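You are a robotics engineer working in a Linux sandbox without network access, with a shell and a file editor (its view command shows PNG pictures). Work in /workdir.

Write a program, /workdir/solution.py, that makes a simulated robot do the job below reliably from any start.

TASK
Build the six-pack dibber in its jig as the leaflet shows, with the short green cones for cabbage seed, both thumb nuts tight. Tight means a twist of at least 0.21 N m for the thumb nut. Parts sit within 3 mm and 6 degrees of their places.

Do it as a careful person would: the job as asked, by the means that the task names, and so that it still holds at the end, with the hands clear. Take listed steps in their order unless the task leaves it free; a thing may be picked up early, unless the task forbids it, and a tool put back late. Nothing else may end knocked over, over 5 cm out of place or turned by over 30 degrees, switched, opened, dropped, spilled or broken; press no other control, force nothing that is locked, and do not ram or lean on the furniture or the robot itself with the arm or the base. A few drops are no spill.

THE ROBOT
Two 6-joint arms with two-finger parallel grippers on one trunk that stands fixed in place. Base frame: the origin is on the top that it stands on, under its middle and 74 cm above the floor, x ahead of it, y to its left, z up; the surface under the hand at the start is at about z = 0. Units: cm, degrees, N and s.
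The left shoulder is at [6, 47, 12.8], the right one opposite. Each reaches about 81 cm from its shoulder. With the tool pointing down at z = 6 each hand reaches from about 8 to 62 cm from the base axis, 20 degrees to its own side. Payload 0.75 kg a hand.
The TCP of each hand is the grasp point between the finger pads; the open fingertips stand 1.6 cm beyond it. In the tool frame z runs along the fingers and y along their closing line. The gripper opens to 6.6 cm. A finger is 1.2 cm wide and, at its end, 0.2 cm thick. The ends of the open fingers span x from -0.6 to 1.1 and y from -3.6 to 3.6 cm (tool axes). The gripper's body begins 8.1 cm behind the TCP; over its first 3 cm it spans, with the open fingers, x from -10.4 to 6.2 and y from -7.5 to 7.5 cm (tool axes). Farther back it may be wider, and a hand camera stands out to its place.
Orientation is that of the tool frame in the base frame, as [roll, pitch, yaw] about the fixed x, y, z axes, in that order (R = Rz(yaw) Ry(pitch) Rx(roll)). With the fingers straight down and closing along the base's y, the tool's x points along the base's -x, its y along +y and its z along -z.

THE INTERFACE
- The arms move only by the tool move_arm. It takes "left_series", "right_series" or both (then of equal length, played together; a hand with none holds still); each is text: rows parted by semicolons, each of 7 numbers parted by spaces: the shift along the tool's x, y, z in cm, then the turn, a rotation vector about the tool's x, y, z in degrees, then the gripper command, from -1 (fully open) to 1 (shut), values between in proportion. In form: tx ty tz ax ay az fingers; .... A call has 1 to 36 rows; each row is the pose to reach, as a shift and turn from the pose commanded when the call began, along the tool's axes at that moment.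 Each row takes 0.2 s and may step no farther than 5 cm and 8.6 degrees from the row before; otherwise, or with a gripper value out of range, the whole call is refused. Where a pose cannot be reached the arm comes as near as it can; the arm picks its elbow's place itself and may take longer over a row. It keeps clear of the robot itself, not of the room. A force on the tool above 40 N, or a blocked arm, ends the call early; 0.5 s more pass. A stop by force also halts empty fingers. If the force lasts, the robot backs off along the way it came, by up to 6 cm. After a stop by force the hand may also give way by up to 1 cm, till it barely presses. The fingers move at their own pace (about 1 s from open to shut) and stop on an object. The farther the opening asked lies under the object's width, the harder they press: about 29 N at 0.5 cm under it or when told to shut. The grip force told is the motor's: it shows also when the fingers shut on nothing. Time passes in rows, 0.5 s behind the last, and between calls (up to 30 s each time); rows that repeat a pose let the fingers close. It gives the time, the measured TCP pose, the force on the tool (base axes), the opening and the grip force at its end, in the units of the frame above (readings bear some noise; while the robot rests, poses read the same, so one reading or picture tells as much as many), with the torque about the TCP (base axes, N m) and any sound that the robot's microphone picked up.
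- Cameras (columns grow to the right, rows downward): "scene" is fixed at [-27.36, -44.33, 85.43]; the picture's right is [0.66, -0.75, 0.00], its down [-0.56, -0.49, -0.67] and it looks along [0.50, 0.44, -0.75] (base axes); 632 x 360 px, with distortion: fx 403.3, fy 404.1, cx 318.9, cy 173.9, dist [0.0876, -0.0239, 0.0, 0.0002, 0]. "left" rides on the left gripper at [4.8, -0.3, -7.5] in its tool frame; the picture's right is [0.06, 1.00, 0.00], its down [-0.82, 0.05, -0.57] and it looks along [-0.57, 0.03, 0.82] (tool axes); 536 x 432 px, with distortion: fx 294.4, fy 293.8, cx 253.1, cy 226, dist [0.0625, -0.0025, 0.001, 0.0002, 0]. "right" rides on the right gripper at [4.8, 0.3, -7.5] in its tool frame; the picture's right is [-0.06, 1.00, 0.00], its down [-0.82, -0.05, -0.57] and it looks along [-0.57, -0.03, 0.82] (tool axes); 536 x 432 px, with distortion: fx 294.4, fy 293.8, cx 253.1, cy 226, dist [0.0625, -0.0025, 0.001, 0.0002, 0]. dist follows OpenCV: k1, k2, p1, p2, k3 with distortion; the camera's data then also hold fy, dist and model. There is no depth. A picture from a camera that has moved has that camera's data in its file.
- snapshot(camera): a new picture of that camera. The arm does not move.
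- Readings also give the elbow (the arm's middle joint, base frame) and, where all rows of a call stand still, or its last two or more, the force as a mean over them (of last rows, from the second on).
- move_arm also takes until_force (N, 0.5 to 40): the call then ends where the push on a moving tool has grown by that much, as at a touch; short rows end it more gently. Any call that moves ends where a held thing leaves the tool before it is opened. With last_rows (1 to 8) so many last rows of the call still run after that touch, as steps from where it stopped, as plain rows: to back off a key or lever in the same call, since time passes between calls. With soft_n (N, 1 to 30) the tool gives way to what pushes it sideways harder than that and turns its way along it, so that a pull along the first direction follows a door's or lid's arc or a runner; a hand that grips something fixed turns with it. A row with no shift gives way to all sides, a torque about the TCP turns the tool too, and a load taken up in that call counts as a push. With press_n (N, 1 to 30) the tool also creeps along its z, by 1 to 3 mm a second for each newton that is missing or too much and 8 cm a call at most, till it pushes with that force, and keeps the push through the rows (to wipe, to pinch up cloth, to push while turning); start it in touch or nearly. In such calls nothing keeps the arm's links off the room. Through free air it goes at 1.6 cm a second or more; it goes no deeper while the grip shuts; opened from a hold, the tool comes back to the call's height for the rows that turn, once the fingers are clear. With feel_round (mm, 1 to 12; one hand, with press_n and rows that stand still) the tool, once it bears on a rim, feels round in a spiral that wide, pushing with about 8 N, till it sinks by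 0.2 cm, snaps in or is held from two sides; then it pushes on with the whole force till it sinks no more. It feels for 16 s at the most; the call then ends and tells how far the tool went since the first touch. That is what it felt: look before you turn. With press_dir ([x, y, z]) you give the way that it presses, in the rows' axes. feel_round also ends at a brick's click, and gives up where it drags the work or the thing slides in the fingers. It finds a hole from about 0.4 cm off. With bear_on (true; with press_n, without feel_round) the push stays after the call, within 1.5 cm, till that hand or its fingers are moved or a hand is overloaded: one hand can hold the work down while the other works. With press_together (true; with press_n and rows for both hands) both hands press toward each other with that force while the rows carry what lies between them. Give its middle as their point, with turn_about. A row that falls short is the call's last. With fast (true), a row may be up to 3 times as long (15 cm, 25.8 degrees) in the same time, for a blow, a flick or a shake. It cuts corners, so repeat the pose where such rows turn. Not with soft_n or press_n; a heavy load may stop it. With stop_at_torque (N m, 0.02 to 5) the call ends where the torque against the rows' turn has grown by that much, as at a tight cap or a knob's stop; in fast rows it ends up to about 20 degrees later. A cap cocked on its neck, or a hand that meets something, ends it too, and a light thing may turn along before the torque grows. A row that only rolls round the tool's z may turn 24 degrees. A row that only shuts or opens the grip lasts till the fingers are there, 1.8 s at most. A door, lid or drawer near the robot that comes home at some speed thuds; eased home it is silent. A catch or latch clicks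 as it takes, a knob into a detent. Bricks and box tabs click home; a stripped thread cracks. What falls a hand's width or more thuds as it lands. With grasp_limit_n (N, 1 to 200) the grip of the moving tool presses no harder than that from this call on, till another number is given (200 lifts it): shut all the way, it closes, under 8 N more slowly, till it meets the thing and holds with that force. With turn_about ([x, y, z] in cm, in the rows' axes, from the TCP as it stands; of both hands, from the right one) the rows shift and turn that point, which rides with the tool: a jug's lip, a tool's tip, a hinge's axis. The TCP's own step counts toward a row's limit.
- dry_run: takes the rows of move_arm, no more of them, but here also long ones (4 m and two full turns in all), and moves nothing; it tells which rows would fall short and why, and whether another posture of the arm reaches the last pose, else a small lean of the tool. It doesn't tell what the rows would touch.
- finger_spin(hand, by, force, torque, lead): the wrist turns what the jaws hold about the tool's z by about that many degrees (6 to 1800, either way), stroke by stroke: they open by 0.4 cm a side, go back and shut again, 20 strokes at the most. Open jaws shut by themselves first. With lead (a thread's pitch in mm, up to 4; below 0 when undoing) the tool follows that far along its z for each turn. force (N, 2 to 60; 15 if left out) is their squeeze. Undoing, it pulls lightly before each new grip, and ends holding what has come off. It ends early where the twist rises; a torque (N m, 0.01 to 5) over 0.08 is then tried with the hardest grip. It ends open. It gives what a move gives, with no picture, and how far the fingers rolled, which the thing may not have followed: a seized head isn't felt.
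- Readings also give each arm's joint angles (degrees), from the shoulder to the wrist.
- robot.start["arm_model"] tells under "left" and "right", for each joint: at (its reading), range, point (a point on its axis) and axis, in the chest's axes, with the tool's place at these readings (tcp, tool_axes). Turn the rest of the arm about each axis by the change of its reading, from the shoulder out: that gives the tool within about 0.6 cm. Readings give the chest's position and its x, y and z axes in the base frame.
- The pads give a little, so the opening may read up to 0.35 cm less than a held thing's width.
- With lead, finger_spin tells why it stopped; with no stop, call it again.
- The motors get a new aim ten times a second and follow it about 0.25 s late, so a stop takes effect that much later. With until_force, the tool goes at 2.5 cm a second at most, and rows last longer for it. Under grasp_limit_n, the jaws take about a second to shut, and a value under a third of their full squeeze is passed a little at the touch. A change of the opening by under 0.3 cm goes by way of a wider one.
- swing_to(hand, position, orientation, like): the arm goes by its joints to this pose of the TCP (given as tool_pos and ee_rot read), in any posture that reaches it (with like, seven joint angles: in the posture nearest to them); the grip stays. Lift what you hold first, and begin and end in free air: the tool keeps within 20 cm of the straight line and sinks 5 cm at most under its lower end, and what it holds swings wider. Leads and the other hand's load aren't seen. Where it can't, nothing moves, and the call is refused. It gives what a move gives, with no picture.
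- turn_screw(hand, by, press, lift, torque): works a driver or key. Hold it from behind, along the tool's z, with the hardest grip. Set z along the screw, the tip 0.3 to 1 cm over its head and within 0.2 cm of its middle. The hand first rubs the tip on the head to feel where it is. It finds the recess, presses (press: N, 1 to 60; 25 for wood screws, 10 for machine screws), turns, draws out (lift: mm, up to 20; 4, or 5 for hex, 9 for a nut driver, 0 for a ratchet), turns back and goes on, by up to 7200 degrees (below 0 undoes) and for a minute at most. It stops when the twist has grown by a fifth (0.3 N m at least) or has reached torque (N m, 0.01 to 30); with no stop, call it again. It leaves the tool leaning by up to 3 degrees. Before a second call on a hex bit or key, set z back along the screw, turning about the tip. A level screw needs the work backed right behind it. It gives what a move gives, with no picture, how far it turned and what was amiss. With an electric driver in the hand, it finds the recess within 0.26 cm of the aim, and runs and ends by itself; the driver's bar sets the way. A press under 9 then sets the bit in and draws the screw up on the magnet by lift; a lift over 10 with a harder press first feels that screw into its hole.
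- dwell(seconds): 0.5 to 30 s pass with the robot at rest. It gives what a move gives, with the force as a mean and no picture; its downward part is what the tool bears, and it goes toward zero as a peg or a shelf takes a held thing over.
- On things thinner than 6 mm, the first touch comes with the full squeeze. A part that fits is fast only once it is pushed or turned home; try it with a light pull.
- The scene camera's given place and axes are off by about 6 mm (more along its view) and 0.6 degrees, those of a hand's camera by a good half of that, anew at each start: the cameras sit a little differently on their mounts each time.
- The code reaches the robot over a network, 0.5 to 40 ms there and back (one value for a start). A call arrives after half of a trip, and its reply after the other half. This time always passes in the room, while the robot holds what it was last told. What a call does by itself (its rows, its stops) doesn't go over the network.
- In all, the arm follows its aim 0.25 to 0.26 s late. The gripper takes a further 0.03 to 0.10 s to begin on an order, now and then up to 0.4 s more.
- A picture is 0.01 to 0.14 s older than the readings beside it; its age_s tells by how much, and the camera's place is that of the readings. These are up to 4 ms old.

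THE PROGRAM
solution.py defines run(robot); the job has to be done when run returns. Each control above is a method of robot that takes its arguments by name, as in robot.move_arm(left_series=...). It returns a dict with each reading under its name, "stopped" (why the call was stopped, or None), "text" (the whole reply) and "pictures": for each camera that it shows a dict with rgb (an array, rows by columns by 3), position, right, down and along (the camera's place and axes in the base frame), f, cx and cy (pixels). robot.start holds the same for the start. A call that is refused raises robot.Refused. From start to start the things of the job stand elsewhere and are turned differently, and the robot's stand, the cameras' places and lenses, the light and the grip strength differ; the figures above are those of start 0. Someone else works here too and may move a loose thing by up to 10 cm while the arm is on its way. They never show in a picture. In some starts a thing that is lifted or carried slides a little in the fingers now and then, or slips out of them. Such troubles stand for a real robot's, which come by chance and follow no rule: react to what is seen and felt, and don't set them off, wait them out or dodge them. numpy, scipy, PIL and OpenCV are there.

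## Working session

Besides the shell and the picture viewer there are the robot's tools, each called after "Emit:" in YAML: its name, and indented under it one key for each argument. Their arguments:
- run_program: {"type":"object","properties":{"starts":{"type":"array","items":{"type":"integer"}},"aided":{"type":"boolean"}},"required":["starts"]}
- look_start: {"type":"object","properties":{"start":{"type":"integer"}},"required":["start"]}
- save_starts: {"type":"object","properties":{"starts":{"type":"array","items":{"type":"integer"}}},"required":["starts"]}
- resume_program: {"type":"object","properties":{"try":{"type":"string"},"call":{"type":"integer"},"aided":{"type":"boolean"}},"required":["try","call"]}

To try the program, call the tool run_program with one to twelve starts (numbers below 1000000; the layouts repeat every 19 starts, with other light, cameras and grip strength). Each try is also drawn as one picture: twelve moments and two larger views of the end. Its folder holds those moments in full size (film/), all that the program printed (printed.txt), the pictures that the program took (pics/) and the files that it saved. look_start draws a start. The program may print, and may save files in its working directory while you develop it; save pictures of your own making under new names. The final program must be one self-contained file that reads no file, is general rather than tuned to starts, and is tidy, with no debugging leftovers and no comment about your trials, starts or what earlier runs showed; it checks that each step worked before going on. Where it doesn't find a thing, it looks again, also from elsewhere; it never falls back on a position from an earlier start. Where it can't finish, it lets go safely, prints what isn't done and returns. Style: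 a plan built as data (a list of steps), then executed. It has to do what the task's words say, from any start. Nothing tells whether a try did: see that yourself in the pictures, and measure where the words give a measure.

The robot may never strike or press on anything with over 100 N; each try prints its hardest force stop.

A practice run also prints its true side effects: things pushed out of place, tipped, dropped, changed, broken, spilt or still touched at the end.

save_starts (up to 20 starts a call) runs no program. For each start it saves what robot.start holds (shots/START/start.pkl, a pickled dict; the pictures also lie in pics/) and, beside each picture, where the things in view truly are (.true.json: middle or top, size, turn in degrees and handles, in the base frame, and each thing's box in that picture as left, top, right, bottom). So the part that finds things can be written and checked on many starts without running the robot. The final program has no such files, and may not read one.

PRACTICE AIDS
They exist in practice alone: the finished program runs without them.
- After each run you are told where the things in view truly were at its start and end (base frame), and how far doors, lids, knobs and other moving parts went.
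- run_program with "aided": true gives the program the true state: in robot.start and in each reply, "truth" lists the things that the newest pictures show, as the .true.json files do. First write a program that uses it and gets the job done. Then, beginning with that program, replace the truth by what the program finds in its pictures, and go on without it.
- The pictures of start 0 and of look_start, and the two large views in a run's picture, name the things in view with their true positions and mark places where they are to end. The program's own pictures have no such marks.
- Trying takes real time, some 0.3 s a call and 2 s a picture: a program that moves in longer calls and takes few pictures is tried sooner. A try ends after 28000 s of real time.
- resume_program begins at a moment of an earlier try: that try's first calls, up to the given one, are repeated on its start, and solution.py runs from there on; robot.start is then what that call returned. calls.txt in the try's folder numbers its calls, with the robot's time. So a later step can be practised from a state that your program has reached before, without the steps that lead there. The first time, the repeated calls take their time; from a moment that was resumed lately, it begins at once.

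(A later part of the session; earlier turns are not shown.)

```bash
cd /workdir && ls && wc -l src/*.py && cat build.sh r.py x8.py dev.py
```

```text
an.py
base.py
build.sh
cal.pkl
cal1.py
cal2.py
cal3.py
cal4.py
cal5.py
cal6.py
col.py
dev.py
ex1.py
ex2.py
ex3.py
ex4.py
ex5.py
fing.py
fr.py
fr2.py
fr3.py
g1.py
g2.py
guardB.pkl
kin.py
lib.py
off.py
pics
r.py
runs
shots
solution.py
src
start0
t1.py
t10.py
t11.py
t12.py
t2.py
t20.py
t21.py
t22.py
t23.py
t24.py
t25.py
t26.py
t3.py
t4.py
t5.py
t6.py
t7.py
t8.py
t9.py
tools_m.py
v
v.png
x1.py
x2.py
x3.py
x4.py
x5.py
x6.py
x7.py
x8.py
  202 src/10_geom.py
  205 src/20_view.py
  119 src/30_arm.py
  112 src/40_things.py
  176 src/45_parts.py
   73 src/50_routes.py
   98 src/55_grasps.py
  150 src/70_job.py
  229 src/80_fit.py
  123 src/90_plan.py
 1487 total
#!/bin/bash
# build.sh [dev file]: concatenates src/*.py (+ dev file) into solution.py; lib.py is the same without the dev file
cd /workdir; cat src/*.py > lib.py; cat lib.py $@ > solution.py
RESUME=("010_start0",325,7); LAST=99
def run(robot):
    global TAP, STEP
    TAP = tap = Tap(robot); first = 0; b = None
    try:
        if RESUME:
            got = undump("/workdir/runs/%s/b%d.pkl" % RESUME[:2], tap); tap.n = RESUME[1]
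            b, first = got if isinstance(got, tuple) else (got, RESUME[2])
            if not hasattr(b, "rng"): b.rng, b.setbacks = np.random.default_rng(0), 0
            if "left_tool_pos" in robot.start:
                for a in b.arms: a.take(robot.start)
        else:
            b = Bench(tap)
        for STEP in range(first, min(len(PLAN), LAST + 1)):
            if not carry_out(tap, b, PLAN[STEP]):
                print("GAVE UP", PLAN[STEP].words); break
            dump((b, STEP + 1), "b%d.pkl" % tap.n, True)
        else: print("DONE")
    except Exception: traceback.print_exc()
    print("calls", tap.n, "cpu", round(time.process_time())); dump((b, SHOTS), "job.pkl"); pickle.dump(tap.log, open("log.pkl", "wb"))


# ================= development harness (not part of the final program)
import pickle, time, traceback
DEBUG = False
np.set_printoptions(precision=2, suppress=True, linewidth=170)


class Tap:
    def __init__(self, robot):
        self.robot, self.start, self.Refused, self.n, self.log, self.truth = robot, robot.start, robot.Refused, 0, [], robot.start.get("truth")

    def __getattr__(self, name):
        def call(**k):
            try: o = getattr(self.robot, name)(**k)
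            except self.Refused as e:
                print("  [%d] REFUSED" % self.n, name, e, str(k)[:300]); raise
            self.n += 1
            self.truth = o.get("truth") or self.truth
            self.log.append((name, k, {a: b for a, b in o.items() if a != "pictures"}))
            if o.get("stopped") or "sound" in str(o.get("text", "")).lower():
                print("  [%d] %s: %s" % (self.n, name, o.get("stopped")), [l for l in str(o["text"]).split("\n") if "sound" in l.lower()])
            return o
        return call


class P(pickle.Pickler):
    def persistent_id(self, o):
        if isinstance(o, Tap): return "robot"
        if LIGHT and isinstance(o, View): return "view"
        if isinstance(o, Kind): return "kind%d" % KINDS.index(o)
        for i, s in enumerate(UNSEEN_SOLIDS):
            if o is s: return "unseen%d" % i

LIGHT = False
def dump(obj, name, light=False):
    global LIGHT; LIGHT = light
    import io, sys, types
    m = sys.modules.setdefault("lib", types.ModuleType("lib"))
    for k, v in globals().items():
        if isinstance(v, type) and v.__module__ in (__name__, "lib", "builtins", "__main__") and k not in ("P", "Tap"):
            try: v.__module__ = "lib"; setattr(m, k, v)
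            except Exception: pass
    with open(name, "wb") as f: P(f).dump(obj)

def undump(name, robot=None):
    class U(pickle.Unpickler):
        def persistent_load(self, p): return None if p == "view" else robot if p == "robot" else (KINDS if p[0] == "k" else UNSEEN_SOLIDS)[int(p[-1])]
        def find_class(self, mod, k): return globals()[k] if mod == "lib" else super().find_class(mod, k)
    return U(open(name, "rb")).load()

SHOTS = []; TAP = None; STEP = 0
def LOG(tag, view, kind, pose, share, guess):
    m = frame((0, 0, kind.height / 2))
    SHOTS.append((tag, view, KINDS.index(kind), pose, share, guess, TAP and TAP.n)); print("  ", tag, round(share, 2), to_row(inverse(guess @ m) @ pose @ m))
def LOG_TEXT(t): print("  [%d]" % TAP.n, t)
def LOG_PARTS(b, views):
    print("  [%d] parts" % (TAP.n if TAP else 0), "leaflet", b.leaflet is not None, "block", b.block is not None and b.block[:2, 3], [(p.kind.name[:6], *p.middle.round(1).tolist(), int(lean(p.pose))) for p in b.parts if p.seat is None])
    SHOTS.append(("review", list(views), [(KINDS.index(p.kind), p.pose, p.seat) for p in b.parts], TAP and TAP.n))
def LOG_CARRY(b, c):
    dump((b, STEP), "b%d.pkl" % TAP.n, True)
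    print("[%d]" % TAP.n, c.part.kind.name, c.part.middle, int(lean(c.part.pose)), c.arm.name, "tilt", c.grip.tilt, "cost", round(c.cost, 1), "seat", c.goal.seat, "" if c.goal.seat is not None else c.goal.pose[:3, 3])
```

```bash
cd /workdir && cat src/10_geom.py src/20_view.py
```

```text
"""Builds the six-pack dibber in its jig: six short cones, keeper plate, two spacers, handle, two thumb nuts.

The hands survey the bench and calibrate themselves on the dibber plate. Then the steps of PLAN are carried out:
each part is measured in the hand camera, gripped, measured again in the grip, fitted and checked.
Units: cm, degrees, N. Poses are 4 x 4 matrices in the base frame; a part's origin is the middle of its underside.
"""
from collections import namedtuple

import cv2
import numpy as np
from scipy.ndimage import gaussian_filter1d
from scipy.optimize import linear_sum_assignment
from scipy.spatial.transform import Rotation

# ---------------------------------------------------------------- geometry

UP = np.array([0.0, 0.0, 1.0])


def turn(axis, degrees):
    """Rotation matrices about the x (0), y (1) or z (2) axis."""
    angle = np.radians(degrees)
    j, k = (axis + 1) % 3, (axis + 2) % 3
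    rot = np.zeros(np.shape(angle) + (3, 3))
    rot[..., axis, axis] = 1
    rot[..., j, j] = rot[..., k, k] = np.cos(angle)
    rot[..., k, j], rot[..., j, k] = np.sin(angle), -np.sin(angle)
    return rot


def frame(position=(0, 0, 0), rot=np.eye(3)):
    position = np.asarray(position, float)
    pose = np.zeros(np.broadcast_shapes(position.shape[:-1], rot.shape[:-2]) + (4, 4))
    pose[..., :3, :3], pose[..., :3, 3], pose[..., 3, 3] = rot, position, 1
    return pose


def inverse(pose):
    return np.linalg.inv(pose)


def apply(pose, points):
    return np.asarray(points, float) @ np.swapaxes(pose[..., :3, :3], -1, -2) + (
        pose[:3, 3] if pose.ndim == 2 else pose[..., None, :3, 3])


def from_row(row):
    """The pose of a shift and a rotation vector."""
    return frame(row[..., :3], Rotation.from_rotvec(row[..., 3:6], degrees=True).as_matrix())


def to_row(pose):
    return np.concatenate([pose[..., :3, 3], Rotation.from_matrix(pose[..., :3, :3]).as_rotvec(degrees=True)], -1)


def shifted(pose, shift):
    return frame(shift) @ pose


def length(vectors):
    return np.linalg.norm(vectors, axis=-1)


def unit(vectors):
    return vectors / np.maximum(length(vectors), 1e-9)[..., None]


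def angle_between(a, b):
    return np.degrees(np.arccos(np.clip(np.sum(unit(a) * unit(b), -1), -1, 1)))


def lean(pose):
    return angle_between(pose[..., :3, 2], UP)


def heading(vector):
    return np.degrees(np.arctan2(vector[..., 1], vector[..., 0]))


def ring(radius, z, centre=(0, 0), count=32):
    angle = np.linspace(0, 2 * np.pi, count, endpoint=False)
    return np.c_[centre[0] + radius * np.cos(angle), centre[1] + radius * np.sin(angle), np.full(count, z)]


def corners(half_x, half_y, *heights):
    return np.array([[x, y, z] for x in (-half_x, half_x) for y in (-half_y, half_y) for z in heights], float)


class Solid:
    """A box standing on the origin of its pose, with its upright edges rounded (so also a cylinder)."""

    def __init__(self, pose, half_x, half_y, height, rounding=0.0):
        self.into = inverse(pose @ frame((0, 0, height / 2)))
        self.half = np.array([half_x, half_y, height / 2])
        self.middle, self.rounding = apply(pose, (0, 0, height / 2)), rounding

    def distance(self, points):
        d = np.abs(apply(self.into, points)) - self.half
        x, y = d[..., 0] + self.rounding, d[..., 1] + self.rounding
        flat = np.hypot(np.maximum(x, 0), np.maximum(y, 0)) + np.minimum(np.maximum(x, y), 0) - self.rounding
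        return np.hypot(np.maximum(flat, 0), np.maximum(d[..., 2], 0)) + np.minimum(np.maximum(flat, d[..., 2]), 0)

    def hides(self, eye, points):
        """Whether the solid stands between the eye and each point."""
        start, rays = apply(self.into, eye), self.into[:3, :3] @ (points - eye).T + 1e-9
        a, b = (-self.half - start)[:, None] / rays, (self.half - start)[:, None] / rays
        enter, leave = np.maximum(np.minimum(a, b).max(0), 0), np.minimum(np.maximum(a, b).min(0), 1)
        hidden = enter < leave
        if self.rounding and hidden.any():
            hidden[hidden] = self.distance(eye + (enter + leave)[hidden, None] / 2 * (points[hidden] - eye)) < 0
        return hidden


def cylinder(pose, radius, height):
    return Solid(pose, radius, radius, height, radius)


# ---------------------------------------------------------------- the arms

UPPER_ARM, FOREARM, HAND, ELBOW_STRAIGHT = 30.594, 30.0, 19.98, 11.31
TOOL_AXES = np.array([[0.0, 0, 1], [0, 1, 0], [-1, 0, 0]])
POINTING_DOWN = np.diag([-1.0, 1, -1])
JOINT_LOW = np.array([-168, -95, 29, -120, 15, -168])
JOINT_HIGH = np.array([168, 64, 168, 120, 121, 168])
FINGER_OPEN, FINGERTIP = 6.6, 1.6


class Chain:
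    """The kinematics of the right arm (side 1) or the left one (side -1), with its shoulder shifted."""

    def __init__(self, side, shift=(0, 0, 0)):
        self.side, self.shoulder = side, np.array([6.0, -47.0 * side, 12.8]) + shift

    def links(self, joints):
        """The elbow, the wrist and the tool's pose."""
        q = np.moveaxis(np.asarray(joints, float), -1, 0)
        swing = turn(2, self.side * q[0])
        elbow = self.shoulder + UPPER_ARM * (swing @ turn(1, q[1] + ELBOW_STRAIGHT - 90))[..., 0]
        forearm = swing @ turn(1, q[1] + q[2] - 90) @ turn(0, self.side * q[3])
        wrist = elbow + FOREARM * forearm[..., 0]
        rot = forearm @ turn(1, q[4]) @ turn(0, self.side * q[5]) @ TOOL_AXES
        return elbow, wrist, frame(wrist + HAND * rot[..., 2], rot)

    def pose(self, joints):
        return self.links(joints)[-1]

    def joints(self, pose):
        """Elbow up and wrist bent down; out of reach the elbow comes out straight."""
        wrist = pose[..., :3, 3] - HAND * pose[..., :3, 2] - self.shoulder
        reach, swing = length(wrist), heading(wrist)
        bend = np.arccos(np.clip((reach ** 2 - UPPER_ARM ** 2 - FOREARM ** 2) / (2 * UPPER_ARM * FOREARM), -1, 1))
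        rise = np.arcsin(wrist[..., 2] / reach) + np.arctan2(FOREARM * np.sin(bend), UPPER_ARM + FOREARM * np.cos(bend))
        lift, elbow = 90 - ELBOW_STRAIGHT - np.degrees(rise), np.degrees(bend) + ELBOW_STRAIGHT
        m = np.swapaxes(turn(2, swing) @ turn(1, lift + elbow - 90), -1, -2) @ pose[..., :3, :3] @ TOOL_AXES.T
        roll, spin = np.arctan2(m[..., 1, 0], -m[..., 2, 0]), np.arctan2(m[..., 0, 1], m[..., 0, 2])
        return np.stack([self.side * swing, lift, elbow, self.side * np.degrees(roll),
                         np.degrees(np.arccos(np.clip(m[..., 0, 0], -1, 1))), self.side * np.degrees(spin)], -1)

    def sag(self, joints):
        """By how much each joint's aim has to lead for the weight that it bears."""
        elbow, wrist, tool = self.links(joints)
        tcp, outward = tool[..., :3, 3], unit((wrist - self.shoulder) * (1, 1, 0))
        out = [np.sum((point - self.shoulder) * outward, -1) / 100 for point in (elbow, wrist, tcp)]
        lead = np.zeros(np.shape(joints))
        lead[..., 1] = -2.02 * out[0] - 0.25 * out[1] - 1.21 * out[2]
        lead[..., 2] = 0.95 * (out[1] - out[0]) - 2.38 * (out[2] - out[0])
        lead[..., 3] = 0.025 * self.side * np.sum(np.cross(tcp - wrist, UP) * unit(wrist - elbow), -1)
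        return lead

    def spheres(self, joints, in_hand):
        """The centres and radii of the spheres in the tool frame, of the forearm and of the upper arm."""
        elbow, wrist, tool = self.links(joints)
        steps = np.linspace(0, 1, 6)[:, None]
        forearm = wrist[..., None, :] + steps * (elbow - wrist)[..., None, :]
        upper_arm = elbow[..., None, :] + steps[1:3] * (self.shoulder - elbow)[..., None, :]
        return np.concatenate([apply(tool, in_hand[:, :3]), forearm, upper_arm], -2), np.r_[in_hand[:, 3], [4.5] * 8]


def within_limits(joints):
    return ((joints > JOINT_LOW) & (joints < JOINT_HIGH)).all(-1)


def finger_section(z):
    """The span in x, the gap to the gripping plane and the thickness of a finger at a z of the tool."""
    levels = (-8.1, -5.2, -2.3, 0.0, FINGERTIP)
    return [np.interp(z, levels, values) for values in ((-2.5, -2.5, -1.55, -0.8, -0.25), (2.7, 2.7, 1.9, 1.3, 0.85),
                                                        (0.4, 0.4, 0.0, 0.0, 0.0), (2.5, 2.7, 2.1, 1.0, 0.2))]


def hand_spheres(opening):
    """Rows of x, y, z and radius that fill the gripper, in the tool frame."""
    spheres = []
    for z in (1.45, 1.1, 0.65, 0.1, -0.6, -1.5, -2.6, -3.9, -5.2, -6.8):
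        back, front, gap, thickness = finger_section(z)
        radius = thickness / 2
        spheres += [(x, sign * (opening / 2 + gap + radius), z, radius)
                    for sign in (-1, 1) for x in np.linspace(back + 0.8 * radius, front - 0.8 * radius, 3)]
    spheres += [(x, y, -9.5, 1.6) for x in (-0.2, 1.0) for y in np.linspace(-6.3, 6.3, 8)]
    spheres += [(5.0, 0, -8.3, 1.15), (3.4, 0, -9.2, 1.2), (-3.8, 0, -12, 2.2)]
    spheres += [(x, y, z, 1.7) for x in (-10.2, -7.4) for y in (-1.4, 1.4) for z in (-11, -12.8)]
    spheres += [(0, 0, z, 3.7) for z in (-12, -15, -18, -21)]
    return np.array(spheres)


# ---------------------------------------------------------------- seeing

Contour = namedtuple("Contour", "role points shade")
Contour.__doc__ = "The outline of a convex 'body', or of a 'face' or 'hole' on top; the thing has more of the shade."
Trace = namedtuple("Trace", "view points lines owners sought")
Trace.__doc__ = "Points of a thing, the lines in a view on which they were seen, their contours, and the number sought of each."


def camera_pose(picture):
    u, _, v = np.linalg.svd(np.c_[picture["right"], picture["down"], picture["along"]])
    return frame(picture["position"], u @ v)


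def ramp(values, zero, one):
    return np.clip((values - zero) / (one - zero), 0, 1)


SHADES = {
    "light": lambda green, blue, level: 2.5 * level,
    "dark": lambda green, blue, level: -2.5 * level,
    "white": lambda green, blue, level: 3 * (level + blue),
    "paper": lambda green, blue, level: ramp(level, 0.05, 0.2) * ramp(blue, -0.15, -0.08),
    "green": lambda green, blue, level: ramp(green, 0.2, 0.42) * ramp(blue, 0.05, -0.12),
    "blue": lambda green, blue, level: ramp(blue, 0.15, 0.33) * ramp(green, 0.1, 0.25),
    "brown": lambda green, blue, level: ramp(green, -0.06, -0.14) * ramp(level, 0.05, -0.1) * ramp(green, -0.5, -0.4),
    "wood": lambda green, blue, level: ramp(blue, -0.08, -0.2) * ramp(green, 0.05, -0.05),
    "black": lambda green, blue, level: ramp(level, -0.45, -0.75) * ramp(abs(green - 0.07), 0.25, 0.15),
    "grey": lambda green, blue, level: ramp(green + blue, 0.06, 0.16) * ramp(level, -0.25, 0.05) * ramp(green, 0.3, 0.2),
}


class View:
    """An undistorted picture of a hand camera. Its pose follows the arm's calibration."""

    def __init__(self, arm, picture):
        self.arm = arm
        self.reading = arm.nominal.joints(camera_pose(picture) @ inverse(arm.nominal_mount))
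        self.lens = np.array([[picture["f"], 0, picture["cx"]], [0, picture["fy"], picture["cy"]], [0, 0, 1]])
        self.size = np.array(picture["rgb"].shape[1::-1])
        source = cv2.initUndistortRectifyMap(self.lens, np.array(picture["dist"], float), None, self.lens,
                                             tuple(self.size), cv2.CV_32FC1)
        self.rgb = cv2.remap(picture["rgb"], *source, cv2.INTER_CUBIC)
        self.clear = ((np.dstack(source) > 2) & (np.dstack(source) < self.size - 3)).all(-1).astype(np.uint8)
        rim = 0.4 if arm.mount is arm.nominal_mount else 0.15
        for sign in (-1, 1):
            finger = [(x, sign * (arm.opening / 2 + y), z) for z in (-5.2, -2.3, 0, FINGERTIP + rim)
                      for back, front, gap, thickness in [finger_section(z)]
                      for x in (back - rim, front + rim) for y in (gap - rim, gap + thickness + rim)]
            cv2.fillConvexPoly(self.clear, cv2.convexHull(self.pixels(finger, arm.mount).astype(np.int32)), 0)

    @property
    def camera(self):
        return self.arm.chain.pose(self.reading + self.arm.offsets) @ self.arm.mount

    def pixels(self, points, camera):
        seen = apply(inverse(camera), points) @ self.lens.T
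        return np.where(seen[..., 2:] > 0.5, seen[..., :2] / np.maximum(seen[..., 2:], 0.5), -1e4)

    def shows(self, points, camera, solids=()):
        """Whether the points are in the picture, behind neither a finger nor one of the solids."""
        column, row = np.clip(self.pixels(points, camera).round().astype(int), 0, self.size - 1).T
        shown = self.clear[row, column] > 0
        if solids and shown.any():
            inside = points[shown]
            shown[shown] = ~np.any([solid.hides(camera[:3, 3], inside) for solid in solids], 0)
        return shown

    def colours(self, pixels):
        """The colours at a two-dimensional array of pixels."""
        return cv2.remap(self.rgb, pixels.astype(np.float32), None, cv2.INTER_CUBIC).astype(np.float32)

    def shade(self, name, colours):
        """How much the colours have of a shade, judged against the bench's colour."""
        red, green, blue = np.moveaxis(np.log((np.maximum(colours, 0) + 4) / (self.arm.bench_colour + 4)), -1, 0)
        return SHADES[name](green - red, blue - green, (red + green + blue) / 3)

    def trace(self, contours, pose, reach, solids=(), camera=None):
        """Seeks the edges of a thing within so many pixels of where they would be at the pose."""
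        camera = self.camera if camera is None else camera
        steps = np.arange(-reach - 2, reach + 2.01, 0.5)
        points, lines, owners, sought = [np.zeros((0, 3))], [np.zeros((0, 3))], [], np.zeros(len(contours))
        for index, contour, local, normals in self.outlines(contours, inverse(pose) @ camera):
            shown = self.shows(apply(pose, local), camera, solids)
            if not shown.any():
                continue
            local, normals = local[shown], normals[shown] * (-1 if contour.role == "hole" else 1)
            pixels = self.pixels(apply(pose, local), camera)
            colours = gaussian_filter1d(self.colours(pixels[:, None] + steps[:, None] * normals[:, None]), 1, axis=1)
            shade = self.shade(contour.shade, colours)
            slope = length(colours[:, 5:-3] - colours[:, 3:-5]) / self.arm.bench_colour.mean()
            score = slope * np.clip(2 * (shade[:, :-8] - shade[:, 8:]), 0, 1) / (1 + (steps[4:-4] / reach) ** 2)
            best = score[:, 1:-1].argmax(1) + 1
            before, peak, after = (slope[np.arange(len(best)), best + k] for k in (-1, 0, 1))
            fine = np.clip(0.5 * (before - after) / np.minimum(before - 2 * peak + after, -1e-6), -1.5, 1.5)
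            found = score[np.arange(len(best)), best] > 0.02
            offsets = np.sum(pixels * normals, -1) + steps[best + 4] + 0.5 * fine
            points.append(local[found])
            lines.append(np.c_[normals, -offsets][found] @ self.lens)
            owners += [index] * found.sum()
            sought[index] = len(local)
        return Trace(self, np.concatenate(points), np.concatenate(lines), np.array(owners, int), sought)

    def outlines(self, contours, camera):
        """Each contour that faces the camera, points along it, and the outward directions there in the picture."""
        outlines = []
        for index, contour in enumerate(contours):
            pixels = self.pixels(contour.points, camera)
            turned_away = contour.role != "body" and unit(camera[:3, 3] - contour.points.mean(0))[2] < 0.25
            if turned_away or (pixels == -1e4).any():
                continue
            hull = cv2.convexHull(pixels.astype(np.float32), returnPoints=False)[:, 0]
            points, sides = contour.points[hull], pixels[np.roll(hull, -1)] - pixels[hull]
            ends = np.r_[0, np.cumsum(length(sides))]
            count = int(np.clip(ends[-1] / 3, 12, 250))
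            side, part = np.divmod(np.interp((np.arange(count) + 0.5) * ends[-1] / count, ends, np.arange(len(ends))), 1)
            side = side.astype(int)
            along = points[side] + part[:, None] * (np.roll(points, -1, 0) - points)[side]
            outlines.append((index, contour, along, self.pixels(along, camera), unit(sides[side, ::-1] * (1, -1))))
        for index, contour, along, pixels, normals in outlines:
            free = np.ones(len(along), bool)
            for _, other, _, rim, outward in outlines:
                if other is not contour and other.role == contour.role == "body":
                    free &= (pixels @ outward.T - np.sum(rim * outward, -1)).max(1) > 0.5
            yield index, contour, along[free], normals[free]


def misses(trace, pose, camera):
    """By how many pixels the traced points lie beside their lines."""
    seen = apply(inverse(camera) @ pose, trace.points)
    return np.sum(seen * trace.lines, -1) / seen[:, 2]


def solve(errors, start, traces, noise):
    """Robust Gauss-Newton; the unknowns are in units of their doubt, and one view counts as 25 edge points."""
    share = np.concatenate([np.full(len(t.points), min(1, 25 / max(len(t.points), 1))) for t in traces])
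    x = np.array(start, float)
    for spread in (8 * noise, 4 * noise, 2 * noise, 1.5 * noise, 1.5 * noise):
        error = errors(x)
        slopes = np.array([errors(x + step) - error for step in 1e-4 * np.eye(len(x))]) / 1e-4
        weighted = slopes * share / (noise ** 2 * (1 + (error / spread) ** 2))
        x -= np.linalg.solve(weighted @ slopes.T + np.eye(len(x)), weighted @ error + x)
    return x


def fit(views, contours, guess, doubt, solids=(), reaches=(7, 4, 2, 2)):
    """Moves a thing onto its edges. Returns its pose, the share of its outline that fits, and the traces."""
    cameras, x, pose = [view.camera for view in views], np.zeros(6), guess

    def errors(y):
        moved = guess @ from_row(y * doubt)
        return np.concatenate([misses(trace, moved, camera) for trace, camera in zip(traces, cameras)])

    for reach in reaches:
        traces = [view.trace(contours, pose, reach, solids, camera) for view, camera in zip(views, cameras)]
        x = solve(errors, x, traces, 0.2 * reach)
        pose = guess @ from_row(x * doubt)
    fitting = counted = 0
    for trace, camera in zip(traces, cameras):
        close = abs(misses(trace, pose, camera)) < np.maximum(1, 20 / length(apply(pose, trace.points) - camera[:3, 3]))
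        weights = 40 / np.maximum(trace.sought, 40)
        fitting, counted = fitting + weights[trace.owners[close]].sum(), counted + weights @ trace.sought
    return pose, fitting / max(counted, 20), traces


class Chart:
    """A level grid over the bench on which views are merged and searched."""

    def __init__(self, low, high, cell=0.25):
        self.cell = cell
        self.grid = np.stack(np.meshgrid(*(np.arange(a, b, cell) for a, b in zip(low, high)), indexing="ij"), -1)

    def merge(self, views, shade, z, solids=()):
        """The mean of a shade over the views at a height, and how well each cell is seen."""
        points = np.dstack([self.grid, np.full(self.grid.shape[:2], z)])
        total, weights = np.zeros(points.shape[:2]), np.zeros(points.shape[:2])
        for view in views:
            camera = view.camera
            shown = view.shows(points.reshape(-1, 3), camera, solids).reshape(weights.shape)
            distance = length(points[shown] - camera[:3, 3])
            weight = ((camera[2, 3] - z) / distance) ** 3 * np.minimum(35 / distance, 1.3) ** 2
            total[shown] += weight * view.shade(shade, view.colours(view.pixels(points, camera))[shown])
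            weights[shown] += weight
        return total / np.maximum(weights, 0.05), weights

    def match(self, image, pattern, radius, yaws):
        """Per cell the best answer to a pattern (a weight for each x and y of a thing), and its yaw."""
        steps = self.cell * np.arange(-round(radius / self.cell), round(radius / self.cell) + 1)
        offsets = np.stack(np.meshgrid(steps, steps, indexing="ij"), -1)
        answers = []
        for yaw in yaws:
            kernel = pattern(*np.moveaxis(offsets @ turn(2, yaw)[:2, :2], -1, 0)).astype(float)
            kernel /= np.where(kernel > 0, kernel[kernel > 0].sum(), max(-kernel[kernel < 0].sum(), 1))
            answers.append(cv2.filter2D(image, cv2.CV_32F, kernel, borderType=cv2.BORDER_CONSTANT))
        return np.max(answers, 0), np.asarray(yaws)[np.argmax(answers, 0)]

    def peaks(self, score, yaw, least, apart, most):
        """The best cells as (score, x, y, yaw)."""
        score, found = score.copy(), []
        while len(found) < most and score.max() > least:
            cell = np.unravel_index(score.argmax(), score.shape)
            found.append((score[cell], *self.grid[cell], yaw[cell]))
            score[length(self.grid - self.grid[cell]) < apart] = -1
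        return found
```

```bash
cd /workdir && cat src/30_arm.py src/40_things.py
```

```text
# ---------------------------------------------------------------- moving

FRICTION = np.array([0.05, 0.68, 0.43, 0.15, 0.23, 0.15])
TRAVEL_STEP, APPROACH_STEP, FITTING_STEP = 3.0, 1.0, 0.4


class Setback(Exception):
    """A step did not work out; it may be tried again."""


class Arm:
    """One arm in true coordinates: its readings are corrected by the joints' offsets, its aim for sag and friction."""

    def __init__(self, robot, name):
        self.robot, self.name = robot, name
        self.chain = self.nominal = Chain(1 if name == "right" else -1)
        self.offsets, self.slack, self.bias = np.zeros(6), np.zeros(6), np.zeros(6)
        self.asked_opening, self.aim, self.aim_known = FINGER_OPEN, None, False
        self.take(robot.start)
        picture = robot.start["pictures"][name]
        self.mount = self.nominal_mount = inverse(self.nominal.pose(self.reading)) @ camera_pose(picture)
        self.bench_colour = np.median(picture["rgb"][:150].reshape(-1, 3), 0)
        self.guess_aim()

    @property
    def joints(self):
        return self.reading + self.offsets

    @property
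    def pose(self):
        return self.chain.pose(self.joints)

    def take(self, reply):
        rot = Rotation.from_euler("xyz", reply[self.name + "_ee_rot"], degrees=True).as_matrix()
        self.reading = self.nominal.joints(frame(reply[self.name + "_tool_pos"], rot))
        self.opening, self.twist = reply[self.name + "_width"], -rot[:, 2] @ reply[self.name + "_wrist_torque"]
        return reply

    def guess_aim(self):
        """After a stop or a control that moves by itself, the aim is known only from where the arm is."""
        self.aim, self.aim_known = self.reading + self.chain.sag(self.joints) + self.slack + self.bias, False

    def reset_aim(self):
        """In free air: makes the robot's aim the one that is reckoned with here."""
        if not self.aim_known:
            pose = self.nominal.pose(self.aim)
            angles = Rotation.from_matrix(pose[:3, :3]).as_euler("xyz", degrees=True)
            self.take(self.robot.swing_to(hand=self.name, position=pose[:3, 3].tolist(), orientation=angles.tolist(),
                                          like=np.insert(self.aim, 2, 0).tolist()))
            self.aim_known = True

    def send(self, aims, **options):
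        rows = to_row(inverse(self.nominal.pose(self.aim)) @ self.nominal.pose(aims))
        fingers = 1 - 2 * self.asked_opening / FINGER_OPEN
        series = ";".join(" ".join(f"{value:.4f}" for value in (*row, fingers)) for row in rows)
        reply = self.take(self.robot.move_arm(**{self.name + "_series": series}, **options))
        self.aim = aims[-1]
        if not reply["stopped"] and "out of reach" in reply["text"]:
            reply["stopped"] = "the arm fell short"
        if reply["stopped"]:
            self.guess_aim()
        return reply

    def follow(self, waypoints, step=TRAVEL_STEP, touching=False, **options):
        """Goes through joint waypoints by at most so many cm a row. Returns why it was stopped, or None."""
        knots = np.vstack([self.joints, waypoints])
        path = np.vstack([knots[:1]] + [np.linspace(a, b, 21)[1:] for a, b in zip(knots, knots[1:])])
        poses = self.chain.pose(path)
        moves = to_row(inverse(poses[:-1]) @ poses[1:])
        rows = np.r_[0, np.cumsum(np.maximum(length(moves[:, :3]) / step, length(moves[:, 3:]) / 6.5) + 1e-9)]
        marks = np.linspace(0, rows[-1], int(rows[-1]) + 2)[1:]
        marks = np.r_[marks[:-1], rows[-1] - 0.3 * marks[0], rows[-1], rows[-1]]
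        path = np.array([np.interp(marks, rows, joint) for joint in path.T]).T
        aims, previous = [self.aim], knots[0]
        for joints, lead in zip(path, self.chain.sag(path)):
            self.slack = np.clip(self.slack + 10 * (joints - previous), -FRICTION, FRICTION)
            aim, previous = joints - self.offsets + lead + self.slack + self.bias, joints
            move = to_row(inverse(self.nominal.pose(aims[-1])) @ self.nominal.pose(aim))
            aims += list(np.linspace(aims[-1], aim, int(max(length(move[:3]) / 4.6, length(move[3:]) / 8)) + 2)[1:])
        for part in np.array_split(aims[1:], (len(aims) + 34) // 36):
            stopped = self.send(part, **options)["stopped"]
            if stopped:
                return stopped
        if not touching:
            self.bias += 0.45 * np.clip(path[-1] - self.joints, -1, 1)
        return None

    def line(self, goal, step=APPROACH_STEP, **options):
        """Moves the tool straight to a pose."""
        start = self.pose
        move = to_row(inverse(start) @ goal)
        parts = np.linspace(0, 1, int(length(move[:3]) + length(move[3:]) / 5) + 2)[1:, None]
        return self.follow(self.chain.joints(start @ from_row(parts * move)), step, **options)

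    def settle(self, goal, tolerance, point=(0, 0, FINGERTIP)):
        """Corrects till a point of the tool is where the goal has it; its height counts half."""
        for _ in range(10):
            if length((apply(self.pose, point) - apply(goal, point)) * (1, 1, 0.5)) < tolerance:
                return
            if self.line(goal):
                raise Setback("the hand met something")
            tolerance *= 1.08

    def set_fingers(self, opening):
        self.asked_opening = float(np.clip(opening, 0, FINGER_OPEN))
        self.send(np.array([self.aim, self.aim]))

    def mean_twist(self):
        """The torque against the tool's roll, over a few readings."""
        twists = [self.twist]
        for _ in range(3):
            self.send(self.aim[None])
            twists.append(self.twist)
        return np.mean(twists)

    def look(self):
        return View(self, self.robot.snapshot(camera=self.name)["pictures"][self.name])


# ---------------------------------------------------------------- the jig and what stands about

PLATE_TOP, STUD_TOP = 5.7, 14.8
HOLES = [(x, y) for y in (-2.05, 2.05) for x in (0, -4.1, 4.1)]
STUDS = [(-7.4, 0), (7.4, 0)]
PLATE_CONTOURS = [Contour("face", corners(9, 4.25, PLATE_TOP), "white")] + [
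    Contour("hole", ring(0.745, PLATE_TOP, hole), "white") for hole in HOLES]
LEAFLET_FACE = frame(rot=turn(0, 63))
LEAFLET_CONTOURS = [Contour("body", apply(LEAFLET_FACE, corners(21, 14.85, 0) + (0, 14.85, 0)), "paper")]
BLOCK_TOP = 6.2
BLOCK_HOLES = [(x, y) for x in (-6.9, -2.3, 2.3, 6.9) for y in (-2.3, 2.3)]
BLOCK_CONTOURS = [Contour("body", corners(9.5, 5, 0, BLOCK_TOP), "wood")] + [
    Contour("hole", ring(0.75, BLOCK_TOP, hole), "light") for hole in BLOCK_HOLES]
ROBOT_SOLIDS = [cylinder(frame(), 5, 4), cylinder(frame(), 4, 10), cylinder(frame((0, 0, 8), turn(1, -14.6)), 2.6, 55)] + [
    cylinder(frame((6, y, 0)), radius, height) for y in (-47, 47) for radius, height in ((10.5, 2), (6.5, 14))]
KEPT_FREE = [cylinder(frame((6, y, 0)), 10.9, 8.7) for y in (-47, 47)]
UNSEEN_SOLIDS = [Solid(frame((30, 0, 0)), 60, 60, 13), Solid(frame((60, 0, 0)), 24, 38, 26)]


def stud_solids(jig):
    return [cylinder(jig @ frame((*stud, PLATE_TOP)), 0.4, STUD_TOP - PLATE_TOP) for stud in STUDS]


def jig_solids(jig):
    return [Solid(jig, 13.5, 6.5, 1), Solid(jig @ frame((0, 0, 4.5)), 9, 4.25, 1.2), *stud_solids(jig),
            *(Solid(jig @ frame((x, 0, 0)), 2, 5.4, 5.5) for x in (-8.3, 8.3))]


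def leaflet_solids(leaflet):
    return [Solid(leaflet @ LEAFLET_FACE @ frame((0, 14.85, -8)), 21.3, 15.2, 8.2)]


def on_bench(x, y, yaw):
    return frame((x, y, 0), turn(2, yaw))


def box_pattern(half_x, half_y, border):
    """Counts a rectangle for and a border around it against."""
    return lambda x, y: 2 * ((abs(x) < half_x) & (abs(y) < half_y)) - (
        (abs(x) < half_x + border) & (abs(y) < half_y + border))


def plate_pattern(x, y):
    to_hole = np.min([np.hypot(x - hole[0], y - hole[1]) for hole in HOLES], 0)
    return box_pattern(8.5, 4, 0)(x, y) * (to_hole > 1.1) - (to_hole < 0.6)


def leaflet_pattern(x, y):
    """The lower margin of the sheet, seen from the bench in front of it."""
    return 2 * ((abs(x) < 21) & (y > 0) & (y < 2.5)) - ((abs(x) < 25) & (abs(y) < 2.5))


def find_plate(view, like=None):
    """The jig's pose as one view has it, and its trace; None if the plate does not show."""
    chart = Chart((0, -32), (62, 32))
    score, yaw = chart.match(chart.merge([view], "paper", PLATE_TOP)[0], plate_pattern, 10, np.arange(0, 180, 6))
    for _, x, y, yaw in chart.peaks(score, yaw, 0.45, 3, 3):
        guess = on_bench(x, y, yaw)
        if like is not None and guess[:3, 0] @ like[:3, 0] < 0:
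            guess = on_bench(x, y, yaw + 180)
        pose, share, (trace,) = fit([view], PLATE_CONTOURS, guess, np.repeat((3, 6), 3), reaches=(7, 5, 3, 2, 2))
        if share > 0.7 and trace.sought.sum() > 150:
            return pose, trace
    return None


def calibrate(arms, traces, jig):
    """Fits each arm's joint offsets, shoulder and camera mount, and the jig's pose, to all the traces of the plate."""
    doubt = np.r_[5, 5, 8, np.tile(np.repeat((3, 0.4, 0.35, 0.4), (6, 3, 3, 3)), 2)]
    traces = [trace for arm in arms for trace in traces if trace.view.arm is arm]
    readings = [np.array([t.view.reading for t in traces if t.view.arm is arm]).reshape(-1, 6) for arm in arms]
    owner = np.repeat(np.arange(len(traces)), [len(trace.points) for trace in traces])
    points = np.concatenate([np.c_[trace.points, np.ones(len(trace.points))] for trace in traces])
    lines = np.concatenate([trace.lines for trace in traces])

    def errors(x):
        values = x * doubt
        cameras = np.concatenate([
            shifted(arm.nominal.pose(reading + own[:6]), own[6:9]) @ arm.nominal_mount @ from_row(own[9:])
            for arm, reading, own in zip(arms, readings, values[3:].reshape(2, -1))])
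        seen = np.einsum("nij,nj->ni", (inverse(cameras) @ jig @ on_bench(*values[:3]))[owner, :3], points)
        return np.sum(seen * lines, -1) / seen[:, 2]

    x = np.zeros(len(doubt))
    for noise in (6, 0.6):
        x = solve(errors, x, traces, noise)
    for arm, own in zip(arms, (x * doubt)[3:].reshape(2, -1)):
        arm.offsets, arm.chain = own[:6], Chain(arm.nominal.side, own[6:9])
        arm.mount = arm.nominal_mount @ from_row(own[9:])
    return jig @ on_bench(*(x * doubt)[:3]), np.median(abs(errors(x)))


def find_leaflet(views, solids):
    chart = Chart((5, -60), (100, 60), 0.5)
    score, yaw = chart.match(chart.merge(views, "paper", 0.5, solids)[0], leaflet_pattern, 26, np.arange(-150, -29, 3))
    for _, x, y, yaw in chart.peaks(score, yaw, 0.3, 5, 1):
        return fit(views, LEAFLET_CONTOURS, on_bench(x, y, yaw), (2, 2, 0, 0, 0, 3), solids, (12, 7, 4))[0]
    return None


def find_block(views, solids, jig):
    chart = Chart((-15, -60), (75, 60), 0.5)
    wood = chart.merge(views, "wood", BLOCK_TOP, solids)[0]
    score, yaw = chart.match(wood, box_pattern(9.5, 5, 2), 14, np.arange(0, 180, 4))
    score[length(chart.grid - jig[:2, 3]) < 12] = 0
    for _, x, y, yaw in chart.peaks(score, yaw, 0.3, 5, 4):
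        pose, share, _ = fit(views, BLOCK_CONTOURS, on_bench(x, y, yaw), (1, 1, 0, 0, 0, 4), solids)
        if share > 0.35:
            return pose
    return None
```

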